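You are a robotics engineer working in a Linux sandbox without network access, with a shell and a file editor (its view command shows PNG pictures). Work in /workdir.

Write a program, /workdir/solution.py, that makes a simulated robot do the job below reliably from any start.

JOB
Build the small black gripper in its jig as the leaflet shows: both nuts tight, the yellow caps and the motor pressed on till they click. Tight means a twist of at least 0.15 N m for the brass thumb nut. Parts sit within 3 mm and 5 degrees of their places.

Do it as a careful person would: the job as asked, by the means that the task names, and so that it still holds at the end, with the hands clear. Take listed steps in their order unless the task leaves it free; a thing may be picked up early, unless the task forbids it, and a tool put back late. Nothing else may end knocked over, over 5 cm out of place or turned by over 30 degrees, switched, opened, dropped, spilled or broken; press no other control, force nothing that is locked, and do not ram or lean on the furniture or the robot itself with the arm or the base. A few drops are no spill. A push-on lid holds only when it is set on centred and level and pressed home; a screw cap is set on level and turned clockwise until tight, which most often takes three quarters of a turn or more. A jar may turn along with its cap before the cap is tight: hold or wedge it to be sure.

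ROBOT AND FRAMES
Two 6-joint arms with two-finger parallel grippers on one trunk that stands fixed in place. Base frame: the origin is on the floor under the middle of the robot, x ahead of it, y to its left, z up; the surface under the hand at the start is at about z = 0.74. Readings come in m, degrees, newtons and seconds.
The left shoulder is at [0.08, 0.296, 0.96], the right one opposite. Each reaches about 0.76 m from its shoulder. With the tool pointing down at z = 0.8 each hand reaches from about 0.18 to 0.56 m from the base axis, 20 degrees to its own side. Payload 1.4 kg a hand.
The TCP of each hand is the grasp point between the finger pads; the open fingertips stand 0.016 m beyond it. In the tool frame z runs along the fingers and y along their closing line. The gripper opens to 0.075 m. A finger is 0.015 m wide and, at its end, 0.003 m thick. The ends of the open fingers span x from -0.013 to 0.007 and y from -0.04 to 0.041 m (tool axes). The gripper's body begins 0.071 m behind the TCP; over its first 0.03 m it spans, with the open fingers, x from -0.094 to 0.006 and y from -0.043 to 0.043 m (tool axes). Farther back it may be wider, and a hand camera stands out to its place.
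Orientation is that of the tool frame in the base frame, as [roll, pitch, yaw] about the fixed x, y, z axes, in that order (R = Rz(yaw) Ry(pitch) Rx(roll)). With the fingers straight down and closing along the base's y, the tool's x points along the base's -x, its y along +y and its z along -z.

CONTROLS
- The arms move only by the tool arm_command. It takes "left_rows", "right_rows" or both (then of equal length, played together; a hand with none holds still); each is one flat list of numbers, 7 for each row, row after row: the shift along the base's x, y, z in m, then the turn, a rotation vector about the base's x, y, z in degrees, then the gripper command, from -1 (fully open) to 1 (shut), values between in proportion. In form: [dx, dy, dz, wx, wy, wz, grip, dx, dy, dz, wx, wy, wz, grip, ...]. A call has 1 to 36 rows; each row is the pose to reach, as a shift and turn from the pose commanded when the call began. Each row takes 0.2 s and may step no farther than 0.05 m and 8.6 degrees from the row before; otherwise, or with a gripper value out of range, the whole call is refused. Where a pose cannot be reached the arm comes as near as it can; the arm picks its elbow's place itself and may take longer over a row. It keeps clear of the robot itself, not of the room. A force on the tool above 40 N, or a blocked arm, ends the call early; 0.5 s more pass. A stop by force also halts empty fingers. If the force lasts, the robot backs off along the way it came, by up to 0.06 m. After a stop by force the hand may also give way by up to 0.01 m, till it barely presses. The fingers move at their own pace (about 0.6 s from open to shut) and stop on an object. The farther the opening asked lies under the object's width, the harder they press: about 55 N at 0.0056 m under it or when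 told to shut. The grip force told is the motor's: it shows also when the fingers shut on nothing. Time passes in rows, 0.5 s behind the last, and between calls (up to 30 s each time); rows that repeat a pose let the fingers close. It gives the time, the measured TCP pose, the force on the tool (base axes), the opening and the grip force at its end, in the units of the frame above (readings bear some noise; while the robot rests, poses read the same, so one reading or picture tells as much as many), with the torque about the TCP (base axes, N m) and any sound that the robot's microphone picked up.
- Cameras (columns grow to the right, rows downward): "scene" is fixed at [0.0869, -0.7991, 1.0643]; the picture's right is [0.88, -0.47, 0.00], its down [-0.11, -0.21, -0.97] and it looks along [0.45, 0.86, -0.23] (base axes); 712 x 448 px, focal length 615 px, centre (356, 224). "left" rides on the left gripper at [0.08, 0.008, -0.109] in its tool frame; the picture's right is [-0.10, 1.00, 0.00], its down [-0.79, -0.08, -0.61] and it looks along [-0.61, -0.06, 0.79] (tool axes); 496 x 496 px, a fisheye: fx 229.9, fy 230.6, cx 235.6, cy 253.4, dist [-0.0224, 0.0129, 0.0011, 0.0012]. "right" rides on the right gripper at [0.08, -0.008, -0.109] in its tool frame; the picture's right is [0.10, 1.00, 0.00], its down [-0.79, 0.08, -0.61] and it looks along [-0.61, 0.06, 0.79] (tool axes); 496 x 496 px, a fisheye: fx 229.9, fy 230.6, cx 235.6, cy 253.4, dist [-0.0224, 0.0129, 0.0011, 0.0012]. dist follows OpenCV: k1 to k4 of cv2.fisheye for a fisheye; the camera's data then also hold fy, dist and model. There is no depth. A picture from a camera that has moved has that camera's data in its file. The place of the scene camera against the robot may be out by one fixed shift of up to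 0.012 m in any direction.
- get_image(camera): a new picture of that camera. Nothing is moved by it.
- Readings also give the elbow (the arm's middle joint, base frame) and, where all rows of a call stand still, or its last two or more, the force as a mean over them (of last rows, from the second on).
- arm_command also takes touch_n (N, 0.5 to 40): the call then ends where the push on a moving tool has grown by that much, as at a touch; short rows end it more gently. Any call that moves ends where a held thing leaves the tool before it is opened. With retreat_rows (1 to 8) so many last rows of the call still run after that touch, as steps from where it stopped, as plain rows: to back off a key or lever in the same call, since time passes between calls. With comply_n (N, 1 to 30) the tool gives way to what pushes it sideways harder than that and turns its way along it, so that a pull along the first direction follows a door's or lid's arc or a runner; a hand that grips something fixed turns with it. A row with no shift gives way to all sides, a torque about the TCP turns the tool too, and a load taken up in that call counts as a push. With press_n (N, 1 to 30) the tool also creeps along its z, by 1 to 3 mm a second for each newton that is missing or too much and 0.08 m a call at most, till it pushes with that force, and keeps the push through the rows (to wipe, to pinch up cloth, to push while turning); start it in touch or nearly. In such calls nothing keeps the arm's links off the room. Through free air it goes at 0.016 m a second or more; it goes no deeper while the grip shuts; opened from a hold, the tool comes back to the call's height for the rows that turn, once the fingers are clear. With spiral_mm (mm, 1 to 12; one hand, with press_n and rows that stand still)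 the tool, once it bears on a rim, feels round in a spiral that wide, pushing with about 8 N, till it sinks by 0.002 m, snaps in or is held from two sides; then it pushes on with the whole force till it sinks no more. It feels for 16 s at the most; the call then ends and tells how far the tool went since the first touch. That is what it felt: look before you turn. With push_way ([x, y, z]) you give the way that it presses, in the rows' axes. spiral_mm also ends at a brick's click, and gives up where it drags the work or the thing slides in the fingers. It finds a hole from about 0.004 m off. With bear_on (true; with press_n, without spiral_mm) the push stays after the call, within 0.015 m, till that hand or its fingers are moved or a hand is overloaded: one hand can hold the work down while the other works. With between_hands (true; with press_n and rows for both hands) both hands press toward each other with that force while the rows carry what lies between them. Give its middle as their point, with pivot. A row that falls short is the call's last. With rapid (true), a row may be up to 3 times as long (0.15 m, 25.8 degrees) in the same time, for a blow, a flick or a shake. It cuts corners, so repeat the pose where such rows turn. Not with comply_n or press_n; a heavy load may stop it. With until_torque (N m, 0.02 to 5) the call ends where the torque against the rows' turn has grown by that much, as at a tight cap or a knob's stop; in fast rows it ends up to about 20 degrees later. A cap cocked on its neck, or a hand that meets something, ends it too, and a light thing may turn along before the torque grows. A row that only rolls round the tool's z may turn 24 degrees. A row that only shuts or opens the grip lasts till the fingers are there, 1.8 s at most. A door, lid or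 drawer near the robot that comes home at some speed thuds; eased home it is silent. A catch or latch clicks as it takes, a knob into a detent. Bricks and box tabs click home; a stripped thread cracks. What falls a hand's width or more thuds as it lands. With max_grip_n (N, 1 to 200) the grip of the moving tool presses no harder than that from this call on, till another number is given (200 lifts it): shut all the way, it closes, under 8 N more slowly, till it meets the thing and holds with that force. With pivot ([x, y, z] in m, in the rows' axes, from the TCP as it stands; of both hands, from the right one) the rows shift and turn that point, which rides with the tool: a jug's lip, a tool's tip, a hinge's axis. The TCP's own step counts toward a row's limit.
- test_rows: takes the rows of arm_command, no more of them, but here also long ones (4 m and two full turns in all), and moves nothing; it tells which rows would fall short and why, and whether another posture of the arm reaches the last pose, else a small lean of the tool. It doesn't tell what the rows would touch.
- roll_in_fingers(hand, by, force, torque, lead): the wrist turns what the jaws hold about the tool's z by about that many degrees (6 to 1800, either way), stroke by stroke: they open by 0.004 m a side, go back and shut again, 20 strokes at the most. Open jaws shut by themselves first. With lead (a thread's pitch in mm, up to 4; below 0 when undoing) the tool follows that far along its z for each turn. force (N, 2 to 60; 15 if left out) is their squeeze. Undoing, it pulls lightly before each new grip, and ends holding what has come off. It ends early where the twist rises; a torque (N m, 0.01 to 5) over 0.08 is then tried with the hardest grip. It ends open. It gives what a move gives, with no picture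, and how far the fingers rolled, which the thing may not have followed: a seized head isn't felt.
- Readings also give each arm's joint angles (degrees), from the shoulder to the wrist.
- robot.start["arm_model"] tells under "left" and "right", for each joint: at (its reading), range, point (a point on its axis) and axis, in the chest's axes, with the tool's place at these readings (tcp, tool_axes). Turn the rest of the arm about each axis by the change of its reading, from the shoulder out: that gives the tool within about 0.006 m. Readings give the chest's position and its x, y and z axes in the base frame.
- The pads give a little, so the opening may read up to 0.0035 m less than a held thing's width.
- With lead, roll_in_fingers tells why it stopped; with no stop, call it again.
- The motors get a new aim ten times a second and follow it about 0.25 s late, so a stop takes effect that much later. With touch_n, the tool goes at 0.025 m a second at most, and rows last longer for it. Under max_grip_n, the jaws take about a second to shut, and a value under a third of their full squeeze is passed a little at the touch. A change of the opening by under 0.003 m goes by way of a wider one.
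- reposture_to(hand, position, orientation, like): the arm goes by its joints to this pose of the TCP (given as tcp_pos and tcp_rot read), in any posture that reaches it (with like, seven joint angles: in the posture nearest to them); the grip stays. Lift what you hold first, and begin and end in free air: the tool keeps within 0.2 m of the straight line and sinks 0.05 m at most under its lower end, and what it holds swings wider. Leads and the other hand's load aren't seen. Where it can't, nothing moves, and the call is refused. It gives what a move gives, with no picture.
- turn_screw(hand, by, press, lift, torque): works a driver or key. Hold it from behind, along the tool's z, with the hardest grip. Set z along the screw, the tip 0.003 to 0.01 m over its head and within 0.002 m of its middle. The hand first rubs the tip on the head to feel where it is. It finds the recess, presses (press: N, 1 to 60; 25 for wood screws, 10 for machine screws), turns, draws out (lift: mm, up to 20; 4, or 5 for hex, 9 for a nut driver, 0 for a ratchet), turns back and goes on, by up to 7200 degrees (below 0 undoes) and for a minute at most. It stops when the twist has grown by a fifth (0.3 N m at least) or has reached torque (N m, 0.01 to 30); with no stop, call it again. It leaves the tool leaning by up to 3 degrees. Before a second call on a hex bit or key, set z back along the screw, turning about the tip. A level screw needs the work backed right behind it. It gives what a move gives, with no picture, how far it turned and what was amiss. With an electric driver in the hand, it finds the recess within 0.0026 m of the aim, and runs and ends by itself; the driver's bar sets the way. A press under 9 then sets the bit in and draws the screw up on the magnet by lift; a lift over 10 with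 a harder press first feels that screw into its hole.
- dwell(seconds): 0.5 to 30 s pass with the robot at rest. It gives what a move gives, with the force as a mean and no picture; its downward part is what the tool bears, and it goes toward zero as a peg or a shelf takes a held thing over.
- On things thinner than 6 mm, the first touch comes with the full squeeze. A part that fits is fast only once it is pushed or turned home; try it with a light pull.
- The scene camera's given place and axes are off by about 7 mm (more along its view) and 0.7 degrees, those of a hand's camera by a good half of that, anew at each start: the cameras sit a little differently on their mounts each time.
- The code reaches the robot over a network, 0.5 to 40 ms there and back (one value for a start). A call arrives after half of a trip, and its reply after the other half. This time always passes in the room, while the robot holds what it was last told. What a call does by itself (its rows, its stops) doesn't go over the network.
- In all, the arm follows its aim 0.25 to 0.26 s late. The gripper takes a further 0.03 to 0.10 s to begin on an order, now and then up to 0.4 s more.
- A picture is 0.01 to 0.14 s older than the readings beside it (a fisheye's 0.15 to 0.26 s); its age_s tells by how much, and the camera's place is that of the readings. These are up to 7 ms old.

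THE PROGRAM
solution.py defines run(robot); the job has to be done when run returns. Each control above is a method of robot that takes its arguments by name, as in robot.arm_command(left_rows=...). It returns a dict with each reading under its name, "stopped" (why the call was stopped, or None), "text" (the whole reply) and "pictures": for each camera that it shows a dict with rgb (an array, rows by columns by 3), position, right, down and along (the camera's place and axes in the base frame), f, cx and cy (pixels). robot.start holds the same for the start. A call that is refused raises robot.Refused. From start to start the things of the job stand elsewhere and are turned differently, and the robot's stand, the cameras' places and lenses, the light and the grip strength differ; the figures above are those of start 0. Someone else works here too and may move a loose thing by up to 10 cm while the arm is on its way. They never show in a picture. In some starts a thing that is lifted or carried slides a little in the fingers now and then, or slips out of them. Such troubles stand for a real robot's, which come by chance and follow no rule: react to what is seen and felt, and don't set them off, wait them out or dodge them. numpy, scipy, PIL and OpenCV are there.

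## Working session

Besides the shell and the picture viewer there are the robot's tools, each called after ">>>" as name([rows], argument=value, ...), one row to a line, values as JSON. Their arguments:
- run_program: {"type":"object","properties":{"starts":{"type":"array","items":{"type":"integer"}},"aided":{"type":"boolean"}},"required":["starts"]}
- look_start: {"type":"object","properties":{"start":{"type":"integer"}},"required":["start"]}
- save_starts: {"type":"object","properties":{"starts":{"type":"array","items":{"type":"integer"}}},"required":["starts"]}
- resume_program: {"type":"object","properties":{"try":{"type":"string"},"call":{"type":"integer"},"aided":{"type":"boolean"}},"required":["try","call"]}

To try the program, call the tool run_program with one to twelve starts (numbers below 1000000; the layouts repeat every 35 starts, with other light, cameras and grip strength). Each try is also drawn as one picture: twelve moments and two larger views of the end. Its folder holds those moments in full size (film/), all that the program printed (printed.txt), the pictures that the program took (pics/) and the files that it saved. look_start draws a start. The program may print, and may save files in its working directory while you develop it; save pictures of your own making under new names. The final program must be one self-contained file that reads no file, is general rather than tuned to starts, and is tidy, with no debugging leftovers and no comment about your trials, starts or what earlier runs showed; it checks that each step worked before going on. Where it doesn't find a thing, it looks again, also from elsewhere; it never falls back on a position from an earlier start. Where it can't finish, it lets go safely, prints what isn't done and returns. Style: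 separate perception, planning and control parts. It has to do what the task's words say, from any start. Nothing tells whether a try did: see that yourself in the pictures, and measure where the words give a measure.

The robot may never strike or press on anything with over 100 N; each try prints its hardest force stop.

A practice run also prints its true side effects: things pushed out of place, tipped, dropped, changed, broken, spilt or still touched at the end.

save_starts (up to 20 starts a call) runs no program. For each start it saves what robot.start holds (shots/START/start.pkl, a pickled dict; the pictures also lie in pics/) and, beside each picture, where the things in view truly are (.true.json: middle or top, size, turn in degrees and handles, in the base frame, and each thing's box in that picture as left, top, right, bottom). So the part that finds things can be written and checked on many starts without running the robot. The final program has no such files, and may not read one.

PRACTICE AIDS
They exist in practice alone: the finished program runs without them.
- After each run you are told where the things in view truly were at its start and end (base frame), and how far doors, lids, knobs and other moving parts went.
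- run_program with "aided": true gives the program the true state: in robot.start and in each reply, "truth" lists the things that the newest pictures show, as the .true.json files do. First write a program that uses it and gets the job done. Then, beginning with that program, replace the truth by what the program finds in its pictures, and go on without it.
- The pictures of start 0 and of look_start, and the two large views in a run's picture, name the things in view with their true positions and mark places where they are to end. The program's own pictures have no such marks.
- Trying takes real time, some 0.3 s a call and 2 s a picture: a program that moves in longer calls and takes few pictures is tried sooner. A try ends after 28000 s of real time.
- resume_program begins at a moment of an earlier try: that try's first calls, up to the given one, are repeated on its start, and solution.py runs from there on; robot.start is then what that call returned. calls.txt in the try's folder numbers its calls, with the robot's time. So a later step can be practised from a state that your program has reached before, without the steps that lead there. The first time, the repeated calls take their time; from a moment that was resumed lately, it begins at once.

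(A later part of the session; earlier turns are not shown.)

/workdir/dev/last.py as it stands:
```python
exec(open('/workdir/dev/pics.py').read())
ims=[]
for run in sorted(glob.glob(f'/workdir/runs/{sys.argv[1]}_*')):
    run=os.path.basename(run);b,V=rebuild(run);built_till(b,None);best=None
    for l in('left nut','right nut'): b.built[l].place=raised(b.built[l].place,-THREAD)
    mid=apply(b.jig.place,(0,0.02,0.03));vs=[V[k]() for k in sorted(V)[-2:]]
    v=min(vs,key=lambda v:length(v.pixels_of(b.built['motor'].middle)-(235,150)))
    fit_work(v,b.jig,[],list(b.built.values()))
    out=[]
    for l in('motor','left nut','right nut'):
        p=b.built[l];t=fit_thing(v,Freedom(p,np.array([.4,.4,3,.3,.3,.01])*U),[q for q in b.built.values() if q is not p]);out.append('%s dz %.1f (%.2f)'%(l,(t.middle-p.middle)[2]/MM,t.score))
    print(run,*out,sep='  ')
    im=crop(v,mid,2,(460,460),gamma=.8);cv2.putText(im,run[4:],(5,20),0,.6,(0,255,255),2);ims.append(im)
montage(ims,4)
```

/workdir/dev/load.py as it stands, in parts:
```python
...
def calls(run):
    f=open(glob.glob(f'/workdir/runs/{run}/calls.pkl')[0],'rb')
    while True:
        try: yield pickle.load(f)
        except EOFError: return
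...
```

View /tmp/a.png

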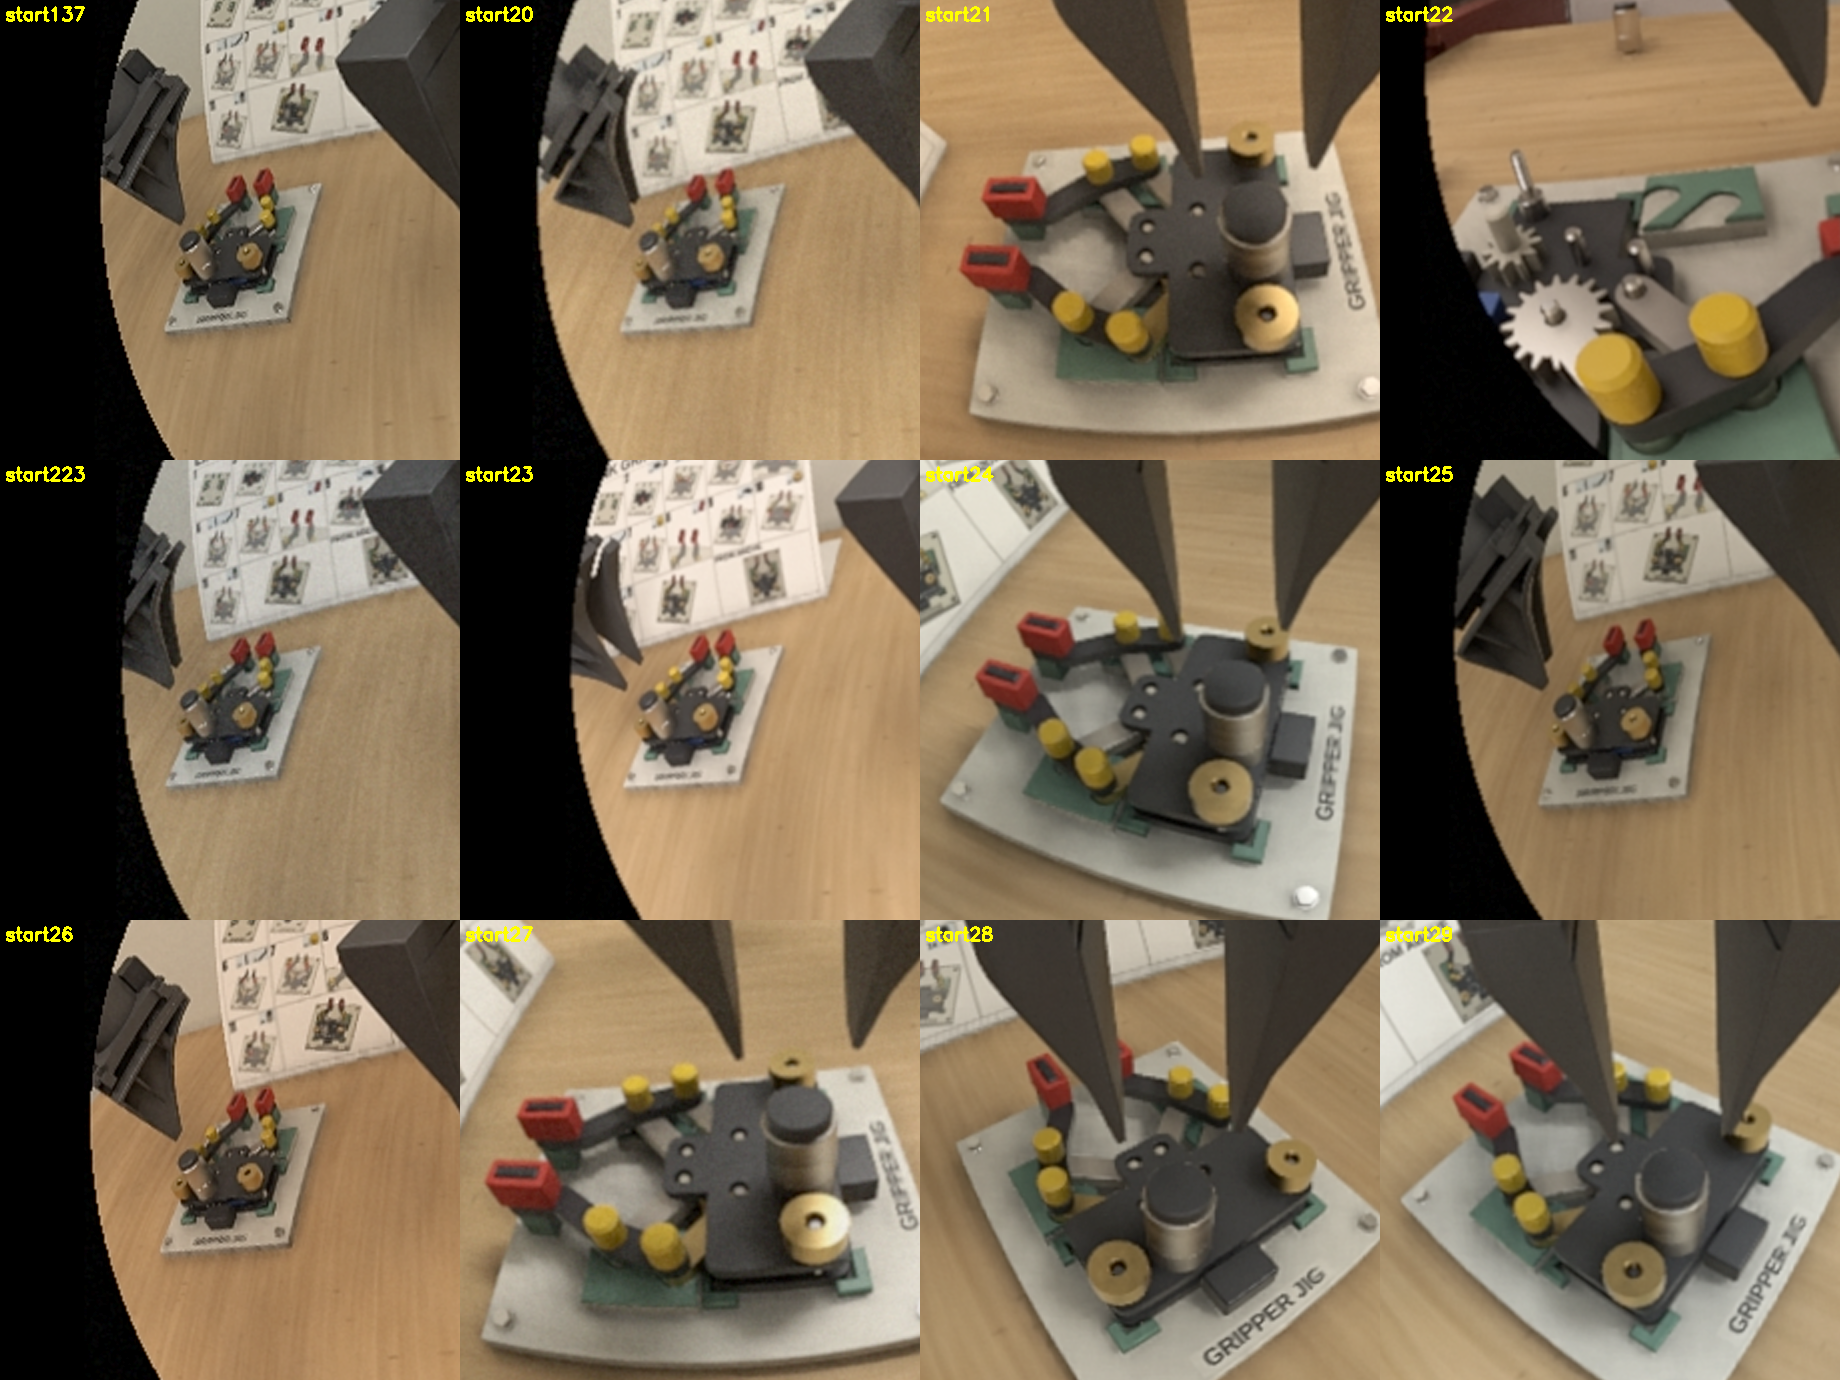

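>>> run_program(starts=[57,55,56,58,59,60,61,62,63,64,66,68], aided=false)

```text
start 57: the program ran to its end; ended at 1720 s after 1034 calls; force stops 0; side effects: none; picture: runs/037_start57/film.png
truly, at the start (base frame, m): gripper body middle [0.558, 0.094, 0.757], turned 56.0 degrees; brass gear link middle [0.413, 0.35, 0.752], turned -7.0 degrees; idler link middle [0.578, 0.21, 0.752], turned -28.0 degrees; left gripper finger middle [0.304, 0.159, 0.753], turned 32.0 degrees; finger pad middle [0.386, 0.04, 0.748], turned 1.0 degrees; steel gear link middle [0.314, -0.23, 0.752], turned 73.0 degrees; idler link middle [0.298, -0.385, 0.752], turned 16.0 degrees; right gripper finger middle [0.552, -0.497, 0.753], turned 136.0 degrees; finger pad middle [0.701, -0.408, 0.748], turned -78.0 degrees; drive pinion middle [0.212, 0.343, 0.751], turned 149.0 degrees; gear sensor middle [0.637, 0.227, 0.744], turned 94.0 degrees; gripper cover middle [0.592, -0.32, 0.743], turned 122.0 degrees; pin cap middle [0.34, -0.126, 0.746], turned 44.0 degrees; pin cap middle [0.511, 0.3, 0.746], turned 75.0 degrees; brass thumb nut middle [0.452, -0.354, 0.748], turned 106.0 degrees; pin cap middle [0.355, -0.375, 0.746], turned -10.0 degrees
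truly, at the end (base frame, m): gripper body middle [0.467, -0.065, 0.767], turned -91.0 degrees; brass gear link middle [0.49, -0.037, 0.77], turned 49.0 degrees; idler link middle [0.517, -0.09, 0.77], turned -51.0 degrees; left gripper finger middle [0.544, -0.031, 0.779], turned -90.0 degrees; finger pad middle [0.574, -0.045, 0.782], turned -89.0 degrees; steel gear link middle [0.489, -0.093, 0.77], turned -51.0 degrees; idler link middle [0.518, -0.042, 0.77], turned 50.0 degrees; right gripper finger middle [0.543, -0.1, 0.779], turned -89.0 degrees; finger pad middle [0.573, -0.086, 0.782], turned -90.0 degrees; drive pinion middle [0.454, -0.049, 0.769], turned -20.0 degrees; gripper cover middle [0.476, -0.065, 0.77], turned -90.0 degrees; pin cap middle [0.53, -0.106, 0.781], turned -7.0 degrees; pin cap middle [0.506, -0.114, 0.781], turned 103.0 degrees; brass thumb nut middle [0.453, -0.019, 0.781], turned 108.0 degrees; pin cap middle [0.508, -0.017, 0.781], turned -3.0 degrees; pin cap middle [0.531, -0.026, 0.781], turned -165.0 degrees
pinion: a move was cut short
The gripper is built.

start 55: the program ran to its end; ended at 2037 s after 1198 calls; force stops 0; side effects: none; picture: runs/037_start55/film.png
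truly, at the start (base frame, m): gripper body middle [0.526, 0.086, 0.757], turned 8.0 degrees; brass gear link middle [0.339, 0.376, 0.752], turned -139.0 degrees; idler link middle [0.381, 0.13, 0.752], turned -104.0 degrees; left gripper finger middle [0.693, 0.291, 0.753], turned -70.0 degrees; finger pad middle [0.396, -0.061, 0.748], turned 6.0 degrees; steel gear link middle [0.359, -0.148, 0.752], turned -79.0 degrees; idler link middle [0.63, -0.4, 0.752], turned 87.0 degrees; right gripper finger middle [0.429, -0.308, 0.753], turned -51.0 degrees; finger pad middle [0.674, -0.461, 0.748], turned -153.0 degrees; drive pinion middle [0.546, 0.353, 0.751], turned 58.0 degrees; gear sensor middle [0.623, 0.184, 0.744], turned 105.0 degrees; gripper cover middle [0.569, -0.285, 0.743], turned 23.0 degrees; pin cap middle [0.386, 0.29, 0.746], turned -147.0 degrees; pin cap middle [0.644, 0.053, 0.746], turned -69.0 degrees; brass thumb nut middle [0.521, -0.453, 0.748], turned 43.0 degrees; pin cap middle [0.564, -0.473, 0.746], turned -113.0 degrees
truly, at the end (base frame, m): gripper body middle [0.517, -0.065, 0.767], turned -91.0 degrees; brass gear link middle [0.54, -0.037, 0.77], turned 49.0 degrees; idler link middle [0.568, -0.041, 0.77], turned 50.0 degrees; left gripper finger middle [0.595, -0.031, 0.779], turned -90.0 degrees; finger pad middle [0.624, -0.045, 0.782], turned -89.0 degrees; steel gear link middle [0.539, -0.093, 0.77], turned -51.0 degrees; idler link middle [0.567, -0.09, 0.77], turned -50.0 degrees; right gripper finger middle [0.594, -0.1, 0.779], turned -90.0 degrees; finger pad middle [0.623, -0.086, 0.782], turned -89.0 degrees; drive pinion middle [0.504, -0.048, 0.769], turned -19.0 degrees; gripper cover middle [0.526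, -0.065, 0.77], turned -91.0 degrees; pin cap middle [0.58, -0.106, 0.781], turned -158.0 degrees; pin cap middle [0.556, -0.114, 0.781], turned 160.0 degrees; brass thumb nut middle [0.503, -0.018, 0.781], turned 23.0 degrees; pin cap middle [0.558, -0.017, 0.781], turned -103.0 degrees; pin cap middle [0.581, -0.025, 0.781], turned 49.0 degrees
right gear link: the part lies otherwise than it did
right pad: the part does not go on
The gripper is built.

start 56: the program ran to its end; ended at 1635 s after 1014 calls; force stops 0; side effects: none; picture: runs/037_start56/film.png
truly, at the start (base frame, m): gripper body middle [0.533, 0.269, 0.757], turned 68.0 degrees; brass gear link middle [0.301, 0.464, 0.752], turned 179.0 degrees; idler link middle [0.619, 0.38, 0.752], turned 9.0 degrees; left gripper finger middle [0.371, 0.383, 0.753], turned 79.0 degrees; finger pad middle [0.49, 0.547, 0.748], turned -74.0 degrees; steel gear link middle [0.525, -0.079, 0.752], turned 64.0 degrees; idler link middle [0.376, -0.132, 0.752], turned 102.0 degrees; right gripper finger middle [0.437, -0.241, 0.753], turned -125.0 degrees; finger pad middle [0.379, -0.328, 0.748], turned -146.0 degrees; drive pinion middle [0.488, 0.493, 0.751], turned -9.0 degrees; gear sensor middle [0.647, 0.441, 0.744], turned -117.0 degrees; gripper cover middle [0.297, 0.04, 0.743], turned -82.0 degrees; pin cap middle [0.469, 0.375, 0.746], turned -20.0 degrees; pin cap middle [0.544, 0.395, 0.746], turned 75.0 degrees; brass thumb nut middle [0.441, -0.06, 0.748], turned -135.0 degrees; brass thumb nut middle [0.222, -0.164, 0.748], turned 104.0 degrees
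truly, at the end (base frame, m): gripper body middle [0.467, 0.085, 0.767], turned -91.0 degrees; brass gear link middle [0.49, 0.113, 0.77], turned 49.0 degrees; idler link middle [0.518, 0.109, 0.77], turned 50.0 degrees; left gripper finger middle [0.545, 0.119, 0.779], turned -91.0 degrees; finger pad middle [0.574, 0.105, 0.782], turned -91.0 degrees; steel gear link middle [0.49, 0.057, 0.77], turned -51.0 degrees; idler link middle [0.517, 0.061, 0.77], turned -51.0 degrees; right gripper finger middle [0.544, 0.05, 0.779], turned -90.0 degrees; finger pad middle [0.573, 0.064, 0.782], turned 90.0 degrees; gripper cover middle [0.476, 0.086, 0.77], turned -91.0 degrees; pin cap middle [0.508, 0.133, 0.781], turned -50.0 degrees; pin cap middle [0.532, 0.125, 0.781], turned 5.0 degrees; brass thumb nut middle [0.453, 0.131, 0.781], turned 96.0 degrees; pin cap middle [0.531, 0.044, 0.781], turned -95.0 degrees; pin cap middle [0.506, 0.036, 0.781], turned -35.0 degrees; brass thumb nut middle [0.451, 0.039, 0.781], turned 102.0 degrees
left finger: the part lies otherwise than it did
The gripper is built.

start 58: the program ran to its end; ended at 1635 s after 979 calls; force stops 0; side effects: none; picture: runs/037_start58/film.png
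truly, at the start (base frame, m): gripper body middle [0.561, 0.166, 0.757], turned -100.0 degrees; brass gear link middle [0.386, 0.078, 0.752], turned 120.0 degrees; idler link middle [0.668, 0.149, 0.752], turned -103.0 degrees; left gripper finger middle [0.347, 0.278, 0.753], turned 79.0 degrees; finger pad middle [0.493, 0.278, 0.748], turned -54.0 degrees; steel gear link middle [0.538, -0.222, 0.752], turned 125.0 degrees; idler link middle [0.526, -0.399, 0.752], turned 73.0 degrees; right gripper finger middle [0.429, -0.213, 0.753], turned 175.0 degrees; finger pad middle [0.318, -0.384, 0.748], turned 19.0 degrees; drive pinion middle [0.493, 0.42, 0.751], turned 63.0 degrees; gear sensor middle [0.478, 0.22, 0.744], turned 78.0 degrees; gripper cover middle [0.318, -0.113, 0.743], turned 15.0 degrees; pin cap middle [0.575, 0.27, 0.746], turned 20.0 degrees; pin cap middle [0.554, 0.44, 0.746], turned 8.0 degrees; brass thumb nut middle [0.439, -0.117, 0.748], turned 126.0 degrees; pin cap middle [0.63, -0.314, 0.746], turned -17.0 degrees
truly, at the end (base frame, m): gripper body middle [0.516, -0.015, 0.767], turned -91.0 degrees; brass gear link middle [0.54, 0.013, 0.77], turned 49.0 degrees; idler link middle [0.567, -0.039, 0.77], turned -50.0 degrees; left gripper finger middle [0.595, 0.02, 0.779], turned -89.0 degrees; finger pad middle [0.624, 0.007, 0.782], turned -89.0 degrees; steel gear link middle [0.539, -0.043, 0.77], turned -51.0 degrees; idler link middle [0.568, 0.009, 0.77], turned 49.0 degrees; right gripper finger middle [0.594, -0.05, 0.779], turned -89.0 degrees; finger pad middle [0.623, -0.036, 0.782], turned 90.0 degrees; gripper cover middle [0.526, -0.015, 0.77], turned -91.0 degrees; pin cap middle [0.581, 0.025, 0.781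], turned -10.0 degrees; pin cap middle [0.558, 0.033, 0.781], turned -24.0 degrees; brass thumb nut middle [0.503, 0.032, 0.781], turned 99.0 degrees; pin cap middle [0.581, -0.056, 0.781], turned -27.0 degrees; pin cap middle [0.556, -0.064, 0.781], turned 136.0 degrees; brass thumb nut middle [0.501, -0.06, 0.781], turned 158.0 degrees
The gripper is built.

start 59: the program ran to its end; ended at 1740 s after 1060 calls; force stops 0; side effects: none; picture: runs/037_start59/film.png
truly, at the start (base frame, m): gripper body middle [0.278, 0.403, 0.757], turned 79.0 degrees; brass gear link middle [0.472, 0.543, 0.752], turned 91.0 degrees; idler link middle [0.417, 0.366, 0.752], turned -26.0 degrees; left gripper finger middle [0.448, 0.305, 0.753], turned 97.0 degrees; finger pad middle [0.368, 0.205, 0.748], turned 87.0 degrees; steel gear link middle [0.262, -0.254, 0.752], turned -114.0 degrees; idler link middle [0.55, -0.154, 0.752], turned 115.0 degrees; right gripper finger middle [0.627, -0.209, 0.753], turned -11.0 degrees; finger pad middle [0.327, 0.032, 0.748], turned 56.0 degrees; drive pinion middle [0.5, 0.247, 0.751], turned -51.0 degrees; gear sensor middle [0.282, 0.242, 0.744], turned -52.0 degrees; gripper cover middle [0.425, -0.133, 0.743], turned -22.0 degrees; pin cap middle [0.623, 0.281, 0.746], turned -2.0 degrees; pin cap middle [0.7, 0.293, 0.746], turned -113.0 degrees; brass thumb nut middle [0.456, -0.354, 0.748], turned 49.0 degrees; pin cap middle [0.369, -0.001, 0.746], turned 126.0 degrees
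truly, at the end (base frame, m): gripper body middle [0.467, 0.084, 0.767], turned -90.0 degrees; brass gear link middle [0.49, 0.112, 0.77], turned 50.0 degrees; idler link middle [0.518, 0.108, 0.77], turned 51.0 degrees; left gripper finger middle [0.544, 0.119, 0.779], turned -91.0 degrees; finger pad middle [0.574, 0.104, 0.782], turned 89.0 degrees; steel gear link middle [0.49, 0.056, 0.77], turned -50.0 degrees; idler link middle [0.518, 0.06, 0.77], turned -50.0 degrees; right gripper finger middle [0.545, 0.049, 0.779], turned -90.0 degrees; finger pad middle [0.575, 0.064, 0.782], turned 90.0 degrees; gripper cover middle [0.476, 0.085, 0.77], turned -90.0 degrees; pin cap middle [0.508, 0.133, 0.781], turned -56.0 degrees; pin cap middle [0.508, 0.036, 0.781], turned 175.0 degrees; brass thumb nut middle [0.453, 0.13, 0.781], turned 53.0 degrees; pin cap middle [0.531, 0.125, 0.781], turned 93.0 degrees; pin cap middle [0.531, 0.044, 0.781], turned 130.0 degrees; brass thumb nut middle [0.452, 0.038, 0.781], turned 18.0 degrees
right gear link: the part slipped out of the fingers
right nut: the fingers missed the part
The gripper is built.

start 60: the program ran to its end; ended at 1790 s after 1062 calls; force stops 0; side effects: none; picture: runs/037_start60/film.png
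truly, at the start (base frame, m): gripper body middle [0.296, 0.022, 0.757], turned 70.0 degrees; brass gear link middle [0.544, 0.049, 0.752], turned -137.0 degrees; idler link middle [0.642, 0.077, 0.752], turned -137.0 degrees; left gripper finger middle [0.485, 0.324, 0.753], turned 45.0 degrees; finger pad middle [0.514, 0.126, 0.748], turned -142.0 degrees; steel gear link middle [0.421, -0.332, 0.752], turned -142.0 degrees; idler link middle [0.358, -0.43, 0.752], turned 166.0 degrees; right gripper finger middle [0.598, -0.457, 0.753], turned -126.0 degrees; finger pad middle [0.502, -0.343, 0.748], turned 58.0 degrees; drive pinion middle [0.42, 0.079, 0.751], turned 162.0 degrees; gear sensor middle [0.451, -0.247, 0.744], turned 169.0 degrees; gripper cover middle [0.608, -0.274, 0.743], turned -107.0 degrees; pin cap middle [0.73, 0.165, 0.746], turned -118.0 degrees; pin cap middle [0.404, 0.244, 0.746], turned -82.0 degrees; brass thumb nut middle [0.308, -0.349, 0.748], turned -104.0 degrees; pin cap middle [0.555, -0.558, 0.746], turned 115.0 degrees
truly, at the end (base frame, m): gripper body middle [0.467, -0.116, 0.767], turned -90.0 degrees; brass gear link middle [0.49, -0.088, 0.77], turned 50.0 degrees; idler link middle [0.517, -0.14, 0.77], turned -50.0 degrees; left gripper finger middle [0.544, -0.081, 0.779], turned -91.0 degrees; finger pad middle [0.573, -0.136, 0.782], turned 91.0 degrees; steel gear link middle [0.49, -0.144, 0.77], turned -49.0 degrees; idler link middle [0.518, -0.092, 0.77], turned 50.0 degrees; right gripper finger middle [0.544, -0.15, 0.779], turned -89.0 degrees; finger pad middle [0.573, -0.096, 0.782], turned 91.0 degrees; drive pinion middle [0.454, -0.099, 0.769], turned 90.0 degrees; gripper cover middle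 [0.476, -0.116, 0.77], turned -90.0 degrees; pin cap middle [0.507, -0.164, 0.781], turned 154.0 degrees; pin cap middle [0.531, -0.156, 0.781], turned -152.0 degrees; brass thumb nut middle [0.452, -0.07, 0.781], turned 163.0 degrees; pin cap middle [0.507, -0.067, 0.781], turned 126.0 degrees; pin cap middle [0.531, -0.076, 0.781], turned 39.0 degrees
The gripper is built.

start 61: the program ran to its end; ended at 1730 s after 1054 calls; force stops 0; side effects: none; picture: runs/037_start61/film.png
truly, at the start (base frame, m): gripper body middle [0.56, 0.103, 0.757], turned -99.0 degrees; brass gear link middle [0.337, 0.415, 0.752], turned 5.0 degrees; idler link middle [0.315, 0.072, 0.752], turned 118.0 degrees; left gripper finger middle [0.298, 0.18, 0.753], turned 15.0 degrees; finger pad middle [0.518, 0.398, 0.748], turned 15.0 degrees; steel gear link middle [0.615, -0.49, 0.752], turned 36.0 degrees; idler link middle [0.572, -0.231, 0.752], turned 76.0 degrees; right gripper finger middle [0.312, -0.307, 0.753], turned -86.0 degrees; finger pad middle [0.421, -0.433, 0.748], turned -52.0 degrees; drive pinion middle [0.584, 0.395, 0.751], turned 25.0 degrees; gear sensor middle [0.737, 0.077, 0.744], turned -143.0 degrees; gripper cover middle [0.559, -0.359, 0.743], turned 76.0 degrees; pin cap middle [0.55, 0.251, 0.746], turned 30.0 degrees; pin cap middle [0.32, 0.015, 0.746], turned 19.0 degrees; brass thumb nut middle [0.369, -0.127, 0.748], turned -93.0 degrees; pin cap middle [0.684, -0.247, 0.746], turned -138.0 degrees
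truly, at the end (base frame, m): gripper body middle [0.517, -0.065, 0.767], turned -91.0 degrees; brass gear link middle [0.54, -0.037, 0.77], turned 49.0 degrees; idler link middle [0.567, -0.089, 0.77], turned -51.0 degrees; left gripper finger middle [0.594, -0.031, 0.779], turned -91.0 degrees; finger pad middle [0.623, -0.087, 0.782], turned -90.0 degrees; steel gear link middle [0.539, -0.093, 0.77], turned -51.0 degrees; idler link middle [0.568, -0.041, 0.77], turned 49.0 degrees; right gripper finger middle [0.593, -0.101, 0.779], turned -91.0 degrees; finger pad middle [0.624, -0.045, 0.782], turned -90.0 degrees; drive pinion middle [0.504, -0.048, 0.769], turned -19.0 degrees; gripper cover middle [0.526, -0.065, 0.77], turned -91.0 degrees; pin cap middle [0.558, -0.017, 0.781], turned -22.0 degrees; pin cap middle [0.58, -0.106, 0.781], turned -31.0 degrees; brass thumb nut middle [0.503, -0.018, 0.781], turned -125.0 degrees; pin cap middle [0.556, -0.114, 0.781], turned -170.0 degrees; pin cap middle [0.581, -0.025, 0.781], turned -126.0 degrees
cover: the part lies otherwise than it did
The gripper is built.

start 62: the program ran to its end; ended at 2414 s after 1385 calls; force stops 0; side effects: none; picture: runs/037_start62/film.png
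truly, at the start (base frame, m): gripper body middle [0.366, 0.228, 0.757], turned 170.0 degrees; brass gear link middle [0.595, 0.195, 0.752], turned 119.0 degrees; idler link middle [0.357, 0.514, 0.752], turned 13.0 degrees; left gripper finger middle [0.454, 0.419, 0.753], turned 109.0 degrees; finger pad middle [0.381, 0.327, 0.748], turned -162.0 degrees; steel gear link middle [0.439, -0.175, 0.752], turned 164.0 degrees; idler link middle [0.253, -0.285, 0.752], turned 139.0 degrees; right gripper finger middle [0.454, -0.329, 0.753], turned 19.0 degrees; finger pad middle [0.28, -0.001, 0.748], turned 40.0 degrees; drive pinion middle [0.539, 0.314, 0.751], turned -45.0 degrees; gear sensor middle [0.507, 0.265, 0.744], turned -118.0 degrees; gripper cover middle [0.56, -0.143, 0.743], turned 50.0 degrees; pin cap middle [0.633, 0.433, 0.746], turned -118.0 degrees; pin cap middle [0.48, 0.513, 0.746], turned -128.0 degrees; brass thumb nut middle [0.237, -0.154, 0.748], turned 107.0 degrees; pin cap middle [0.434, -0.105, 0.746], turned -41.0 degrees
truly, at the end (base frame, m): gripper body middle [0.467, 0.036, 0.767], turned -90.0 degrees; brass gear link middle [0.49, 0.064, 0.77], turned 50.0 degrees; idler link middle [0.517, 0.06, 0.77], turned 49.0 degrees; left gripper finger middle [0.544, 0.07, 0.779], turned -91.0 degrees; finger pad middle [0.574, 0.056, 0.782], turned -91.0 degrees; steel gear link middle [0.49, 0.008, 0.77], turned -49.0 degrees; idler link middle [0.518, 0.012, 0.77], turned -51.0 degrees; right gripper finger middle [0.545, 0.0, 0.779], turned -91.0 degrees; finger pad middle [0.575, 0.013, 0.782], turned -90.0 degrees; gripper cover middle [0.476, 0.036, 0.77], turned -89.0 degrees; pin cap middle [0.507, -0.012, 0.781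], turned -146.0 degrees; pin cap middle [0.531, 0.076, 0.781], turned 162.0 degrees; brass thumb nut middle [0.452, -0.01, 0.781], turned 5.0 degrees; pin cap middle [0.507, 0.084, 0.781], turned -89.0 degrees; pin cap middle [0.531, -0.005, 0.781], turned -66.0 degrees; brass thumb nut middle [0.452, 0.082, 0.781], turned -65.0 degrees
right pad: the part does not go on
right pad: the part does not go on
right pad: the part does not go on
The gripper is built.

start 63: the program ran to its end; ended at 2415 s after 1401 calls; force stops 0; side effects: none; picture: runs/037_start63/film.png
truly, at the start (base frame, m): gripper body middle [0.471, 0.252, 0.757], turned -16.0 degrees; brass gear link middle [0.322, 0.093, 0.752], turned -4.0 degrees; idler link middle [0.446, 0.467, 0.752], turned 57.0 degrees; left gripper finger middle [0.732, 0.382, 0.753], turned 156.0 degrees; finger pad middle [0.333, 0.189, 0.748], turned -139.0 degrees; steel gear link middle [0.455, -0.262, 0.752], turned 81.0 degrees; idler link middle [0.568, -0.327, 0.752], turned 84.0 degrees; right gripper finger middle [0.491, -0.371, 0.753], turned -77.0 degrees; finger pad middle [0.489, -0.141, 0.748], turned -59.0 degrees; drive pinion middle [0.522, 0.423, 0.751], turned 158.0 degrees; gear sensor middle [0.276, 0.234, 0.744], turned 114.0 degrees; gripper cover middle [0.406, -0.142, 0.743], turned -73.0 degrees; pin cap middle [0.592, 0.522, 0.746], turned -85.0 degrees; pin cap middle [0.38, 0.082, 0.746], turned -172.0 degrees; brass thumb nut middle [0.376, -0.247, 0.748], turned -43.0 degrees; pin cap middle [0.299, -0.296, 0.746], turned -69.0 degrees
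truly, at the end (base frame, m): gripper body middle [0.467, 0.035, 0.767], turned -91.0 degrees; brass gear link middle [0.49, 0.063, 0.77], turned 49.0 degrees; idler link middle [0.517, 0.011, 0.77], turned -50.0 degrees; left gripper finger middle [0.545, 0.069, 0.779], turned -91.0 degrees; finger pad middle [0.574, 0.055, 0.782], turned -90.0 degrees; steel gear link middle [0.489, 0.007, 0.77], turned -50.0 degrees; idler link middle [0.518, 0.059, 0.77], turned 49.0 degrees; right gripper finger middle [0.544, 0.0, 0.779], turned -90.0 degrees; finger pad middle [0.573, 0.014, 0.782], turned -91.0 degrees; gripper cover middle [0.476, 0.035, 0.77], turned -91.0 degrees; pin cap middle [0.508, 0.083, 0.781], turned -136.0 degrees; pin cap middle [0.531, 0.075, 0.781], turned 137.0 degrees; brass thumb nut middle [0.453, 0.082, 0.781], turned -72.0 degrees; pin cap middle [0.531, -0.005, 0.781], turned 21.0 degrees; pin cap middle [0.506, -0.014, 0.781], turned 166.0 degrees; brass thumb nut middle [0.451, -0.01, 0.781], turned 17.0 degrees
right pad: the part does not go on
right pad: the part does not go on
right pad: the part does not go on
cover: the part slipped out of the fingers
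The gripper is built.

start 64: the program ran to its end; ended at 1965 s after 1188 calls; force stops 0; side effects: none; picture: runs/037_start64/film.png
truly, at the start (base frame, m): gripper body middle [0.517, 0.375, 0.757], turned 41.0 degrees; brass gear link middle [0.649, 0.248, 0.752], turned 165.0 degrees; idler link middle [0.378, 0.175, 0.752], turned 121.0 degrees; left gripper finger middle [0.385, 0.5, 0.753], turned -70.0 degrees; finger pad middle [0.631, 0.401, 0.748], turned 179.0 degrees; steel gear link middle [0.407, -0.063, 0.752], turned 174.0 degrees; idler link middle [0.401, -0.226, 0.752], turned -95.0 degrees; right gripper finger middle [0.635, -0.058, 0.753], turned 108.0 degrees; finger pad middle [0.504, -0.348, 0.748], turned 178.0 degrees; drive pinion middle [0.397, 0.073, 0.751], turned -106.0 degrees; gear sensor middle [0.541, 0.254, 0.744], turned -99.0 degrees; gripper cover middle [0.675, -0.261, 0.743], turned -109.0 degrees; pin cap middle [0.524, 0.572, 0.746], turned -62.0 degrees; pin cap middle [0.5, 0.238, 0.746], turned -144.0 degrees; brass thumb nut middle [0.505, -0.239, 0.748], turned 21.0 degrees; pin cap middle [0.374, -0.313, 0.746], turned -4.0 degrees
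truly, at the end (base frame, m): gripper body middle [0.517, 0.085, 0.767], turned -91.0 degrees; brass gear link middle [0.54, 0.112, 0.77], turned 50.0 degrees; idler link middle [0.568, 0.06, 0.77], turned -50.0 degrees; left gripper finger middle [0.594, 0.119, 0.779], turned -91.0 degrees; finger pad middle [0.624, 0.064, 0.782], turned -89.0 degrees; steel gear link middle [0.54, 0.056, 0.77], turned -50.0 degrees; idler link middle [0.568, 0.108, 0.77], turned 50.0 degrees; right gripper finger middle [0.594, 0.049, 0.779], turned -90.0 degrees; finger pad middle [0.624, 0.105, 0.782], turned -90.0 degrees; gear sensor middle [0.501, 0.067, 0.762], turned -91.0 degrees; gripper cover middle [0.527, 0.084, 0.77], turned -91.0 degrees; pin cap middle [0.557, 0.133, 0.781], turned -111.0 degrees; pin cap middle [0.581, 0.124, 0.781], turned 167.0 degrees; brass thumb nut middle [0.503, 0.131, 0.781], turned 37.0 degrees; pin cap middle [0.557, 0.036, 0.781], turned -12.0 degrees; pin cap middle [0.581, 0.044, 0.781], turned 36.0 degrees
right finger: the part lies otherwise than it did
left nut: the part slipped out of the fingers
The gripper is built.

start 66: the program ran to its end; ended at 1714 s after 1034 calls; force stops 0; side effects: none; picture: runs/037_start66/film.png
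truly, at the start (base frame, m): gripper body middle [0.402, 0.269, 0.757], turned -58.0 degrees; brass gear link middle [0.529, 0.345, 0.752], turned -178.0 degrees; idler link middle [0.522, 0.176, 0.752], turned 82.0 degrees; left gripper finger middle [0.641, 0.477, 0.753], turned 161.0 degrees; finger pad middle [0.425, 0.499, 0.748], turned 125.0 degrees; steel gear link middle [0.219, -0.071, 0.752], turned -8.0 degrees; idler link middle [0.573, -0.247, 0.752], turned 106.0 degrees; right gripper finger middle [0.417, -0.286, 0.753], turned -8.0 degrees; finger pad middle [0.33, -0.141, 0.748], turned 106.0 degrees; drive pinion middle [0.516, -0.11, 0.751], turned 53.0 degrees; gear sensor middle [0.316, 0.132, 0.744], turned 129.0 degrees; gripper cover middle [0.333, -0.036, 0.743], turned 5.0 degrees; pin cap middle [0.525, 0.39, 0.746], turned 83.0 degrees; pin cap middle [0.365, 0.171, 0.746], turned -153.0 degrees; brass thumb nut middle [0.342, 0.046, 0.748], turned -47.0 degrees; pin cap middle [0.515, -0.169, 0.746], turned -119.0 degrees
truly, at the end (base frame, m): gripper body middle [0.466, 0.035, 0.767], turned -90.0 degrees; brass gear link middle [0.489, 0.063, 0.77], turned 50.0 degrees; idler link middle [0.517, 0.059, 0.77], turned 49.0 degrees; left gripper finger middle [0.543, 0.069, 0.779], turned -91.0 degrees; finger pad middle [0.573, 0.055, 0.782], turned 89.0 degrees; steel gear link middle [0.489, 0.007, 0.77], turned -49.0 degrees; idler link middle [0.517, 0.011, 0.77], turned -50.0 degrees; right gripper finger middle [0.544, 0.0, 0.779], turned -91.0 degrees; finger pad middle [0.574, 0.013, 0.782], turned -91.0 degrees; gripper cover middle [0.475, 0.035, 0.77], turned -90.0 degrees; pin cap middle [0.53, 0.074, 0.781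], turned 12.0 degrees; pin cap middle [0.506, 0.083, 0.781], turned 160.0 degrees; brass thumb nut middle [0.451, 0.081, 0.781], turned 142.0 degrees; pin cap middle [0.53, -0.006, 0.781], turned -128.0 degrees; pin cap middle [0.506, -0.013, 0.781], turned 123.0 degrees; brass thumb nut middle [0.451, -0.011, 0.781], turned 55.0 degrees
sensor: the fingers missed the part
The gripper is built.

start 68: the program ran to its end; ended at 1652 s after 1007 calls; force stops 0; side effects: none; picture: runs/037_start68/film.png
truly, at the start (base frame, m): gripper body middle [0.465, 0.153, 0.758], turned -81.0 degrees; brass gear link middle [0.565, 0.308, 0.752], turned 144.0 degrees; idler link middle [0.328, 0.344, 0.752], turned -115.0 degrees; left gripper finger middle [0.343, 0.157, 0.753], turned -13.0 degrees; finger pad middle [0.454, 0.438, 0.748], turned 55.0 degrees; steel gear link middle [0.434, -0.211, 0.752], turned -116.0 degrees; idler link middle [0.521, -0.207, 0.752], turned 177.0 degrees; right gripper finger middle [0.273, -0.176, 0.753], turned -135.0 degrees; finger pad middle [0.619, -0.458, 0.748], turned -145.0 degrees; drive pinion middle [0.498, 0.337, 0.751], turned -104.0 degrees; gear sensor middle [0.247, 0.389, 0.744], turned 58.0 degrees; gripper cover middle [0.369, -0.371, 0.743], turned -161.0 degrees; pin cap middle [0.381, 0.237, 0.746], turned -70.0 degrees; pin cap middle [0.349, -0.07, 0.746], turned -90.0 degrees; brass thumb nut middle [0.612, -0.16, 0.748], turned -14.0 degrees; pin cap middle [0.608, -0.277, 0.746], turned -159.0 degrees
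truly, at the end (base frame, m): gripper body middle [0.467, -0.014, 0.767], turned -90.0 degrees; brass gear link middle [0.49, 0.014, 0.77], turned 50.0 degrees; idler link middle [0.518, 0.009, 0.77], turned 49.0 degrees; left gripper finger middle [0.545, 0.02, 0.779], turned -90.0 degrees; finger pad middle [0.575, 0.006, 0.782], turned 89.0 degrees; steel gear link middle [0.49, -0.043, 0.77], turned -50.0 degrees; idler link middle [0.518, -0.039, 0.77], turned -51.0 degrees; right gripper finger middle [0.544, -0.05, 0.779], turned -90.0 degrees; finger pad middle [0.574, -0.036, 0.782], turned -90.0 degrees; drive pinion middle [0.454, 0.002, 0.769], turned -163.0 degrees; gripper cover middle [0.476, -0.014, 0.77], turned -90.0 degrees; pin cap middle [0.507, 0.034, 0.781], turned -123.0 degrees; pin cap middle [0.532, 0.025, 0.781], turned -42.0 degrees; brass thumb nut middle [0.452, -0.06, 0.781], turned -98.0 degrees; pin cap middle [0.507, -0.063, 0.781], turned -171.0 degrees; pin cap middle [0.531, -0.055, 0.781], turned -150.0 degrees
right finger: the part lies otherwise than it did
left idler cap: the part lies otherwise than it did
The gripper is built.
```

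```bash
cd /workdir && cp -r src old/src_037 && cp solution.py old/solution_037.py && python dev/last.py 037; python - <<'E'
for r in (62,63,55):
    L=[l.split() for l in open(f'/workdir/runs/037_start{r}/calls.txt')]
    print(r,[int(l[0]) for l in L if l[3]=='get_image' and 520<int(l[0])<1080])
E
```

```text
037_start55  motor dz 0.6 (0.73)  left nut dz 0.2 (0.58)  right nut dz -0.0 (0.79)
037_start56  motor dz -2.7 (0.59)  left nut dz -1.1 (0.81)  right nut dz -1.0 (0.78)
037_start57  motor dz -2.7 (0.40)  left nut dz 0.0 (0.00)  right nut dz 0.0 (0.00)
037_start58  motor dz 0.8 (0.72)  left nut dz -0.8 (0.49)  right nut dz -0.1 (0.77)
037_start59  motor dz -1.2 (0.50)  left nut dz 0.7 (0.78)  right nut dz -0.0 (0.72)
037_start60  motor dz -0.2 (0.65)  left nut dz -0.3 (0.55)  right nut dz 0.1 (0.79)
037_start61  motor dz 0.7 (0.64)  left nut dz 0.3 (0.55)  right nut dz 0.1 (0.74)
037_start62  motor dz -1.0 (0.54)  left nut dz -0.6 (0.84)  right nut dz -1.1 (0.68)
037_start63  motor dz -2.3 (0.42)  left nut dz 0.8 (0.81)  right nut dz -1.6 (0.77)
037_start64  motor dz -1.4 (0.50)  left nut dz 1.3 (0.79)  right nut dz -0.5 (0.61)
037_start66  motor dz -0.7 (0.48)  left nut dz 0.2 (0.79)  right nut dz -1.1 (0.64)
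037_start68  motor dz 1.0 (0.70)  left nut dz 0.4 (0.64)  right nut dz 0.5 (0.77)
62 [530, 540, 545, 548, 558, 562, 571, 576, 579, 589, 599, 609, 619, 629, 639, 649, 665, 668, 671, 673, 676, 678, 680, 684, 693, 698, 701, 711, 721, 731, 741, 751, 761, 771, 787, 790, 793, 795, 798, 800, 802, 806, 815, 820, 823, 833, 843, 853, 863, 873, 883, 893, 909, 912, 915, 917, 920, 922, 924, 928, 939, 944, 947, 957, 967, 977, 987, 990, 997, 1007, 1009, 1011, 1015, 1017, 1020, 1027, 1032, 1035, 1044, 1048, 1057, 1062, 1065, 1075, 1079]
63 [528, 533, 536, 546, 556, 566, 576, 586, 596, 606, 621, 624, 627, 630, 632, 634, 636, 640, 644, 652, 657, 660, 670, 680, 690, 700, 710, 720, 730, 745, 748, 751, 754, 756, 758, 760, 763, 773, 778, 781, 791, 801, 811, 821, 831, 841, 851, 866, 869, 872, 875, 877, 879, 883, 885, 889, 899, 904, 907, 917, 927, 937, 939, 941, 943, 947, 949, 953, 960, 967, 970, 973, 976, 978, 980, 982, 986, 988, 992, 999, 1004, 1007, 1016, 1019, 1028, 1033, 1036, 1046, 1050]
55 [523, 533, 544, 556, 564, 569, 572, 582, 592, 597, 600, 610, 613, 621, 632, 640, 645, 648, 658, 668, 678, 688, 698, 708, 718, 734, 737, 741, 744, 746, 749, 751, 754, 756, 759, 769, 774, 777, 787, 801, 804, 811, 821, 824, 826, 828, 831, 833, 836, 843, 849, 852, 861, 864, 873, 878, 881, 891, 894, 1013, 1016, 1027, 1032, 1035, 1045, 1048]
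```

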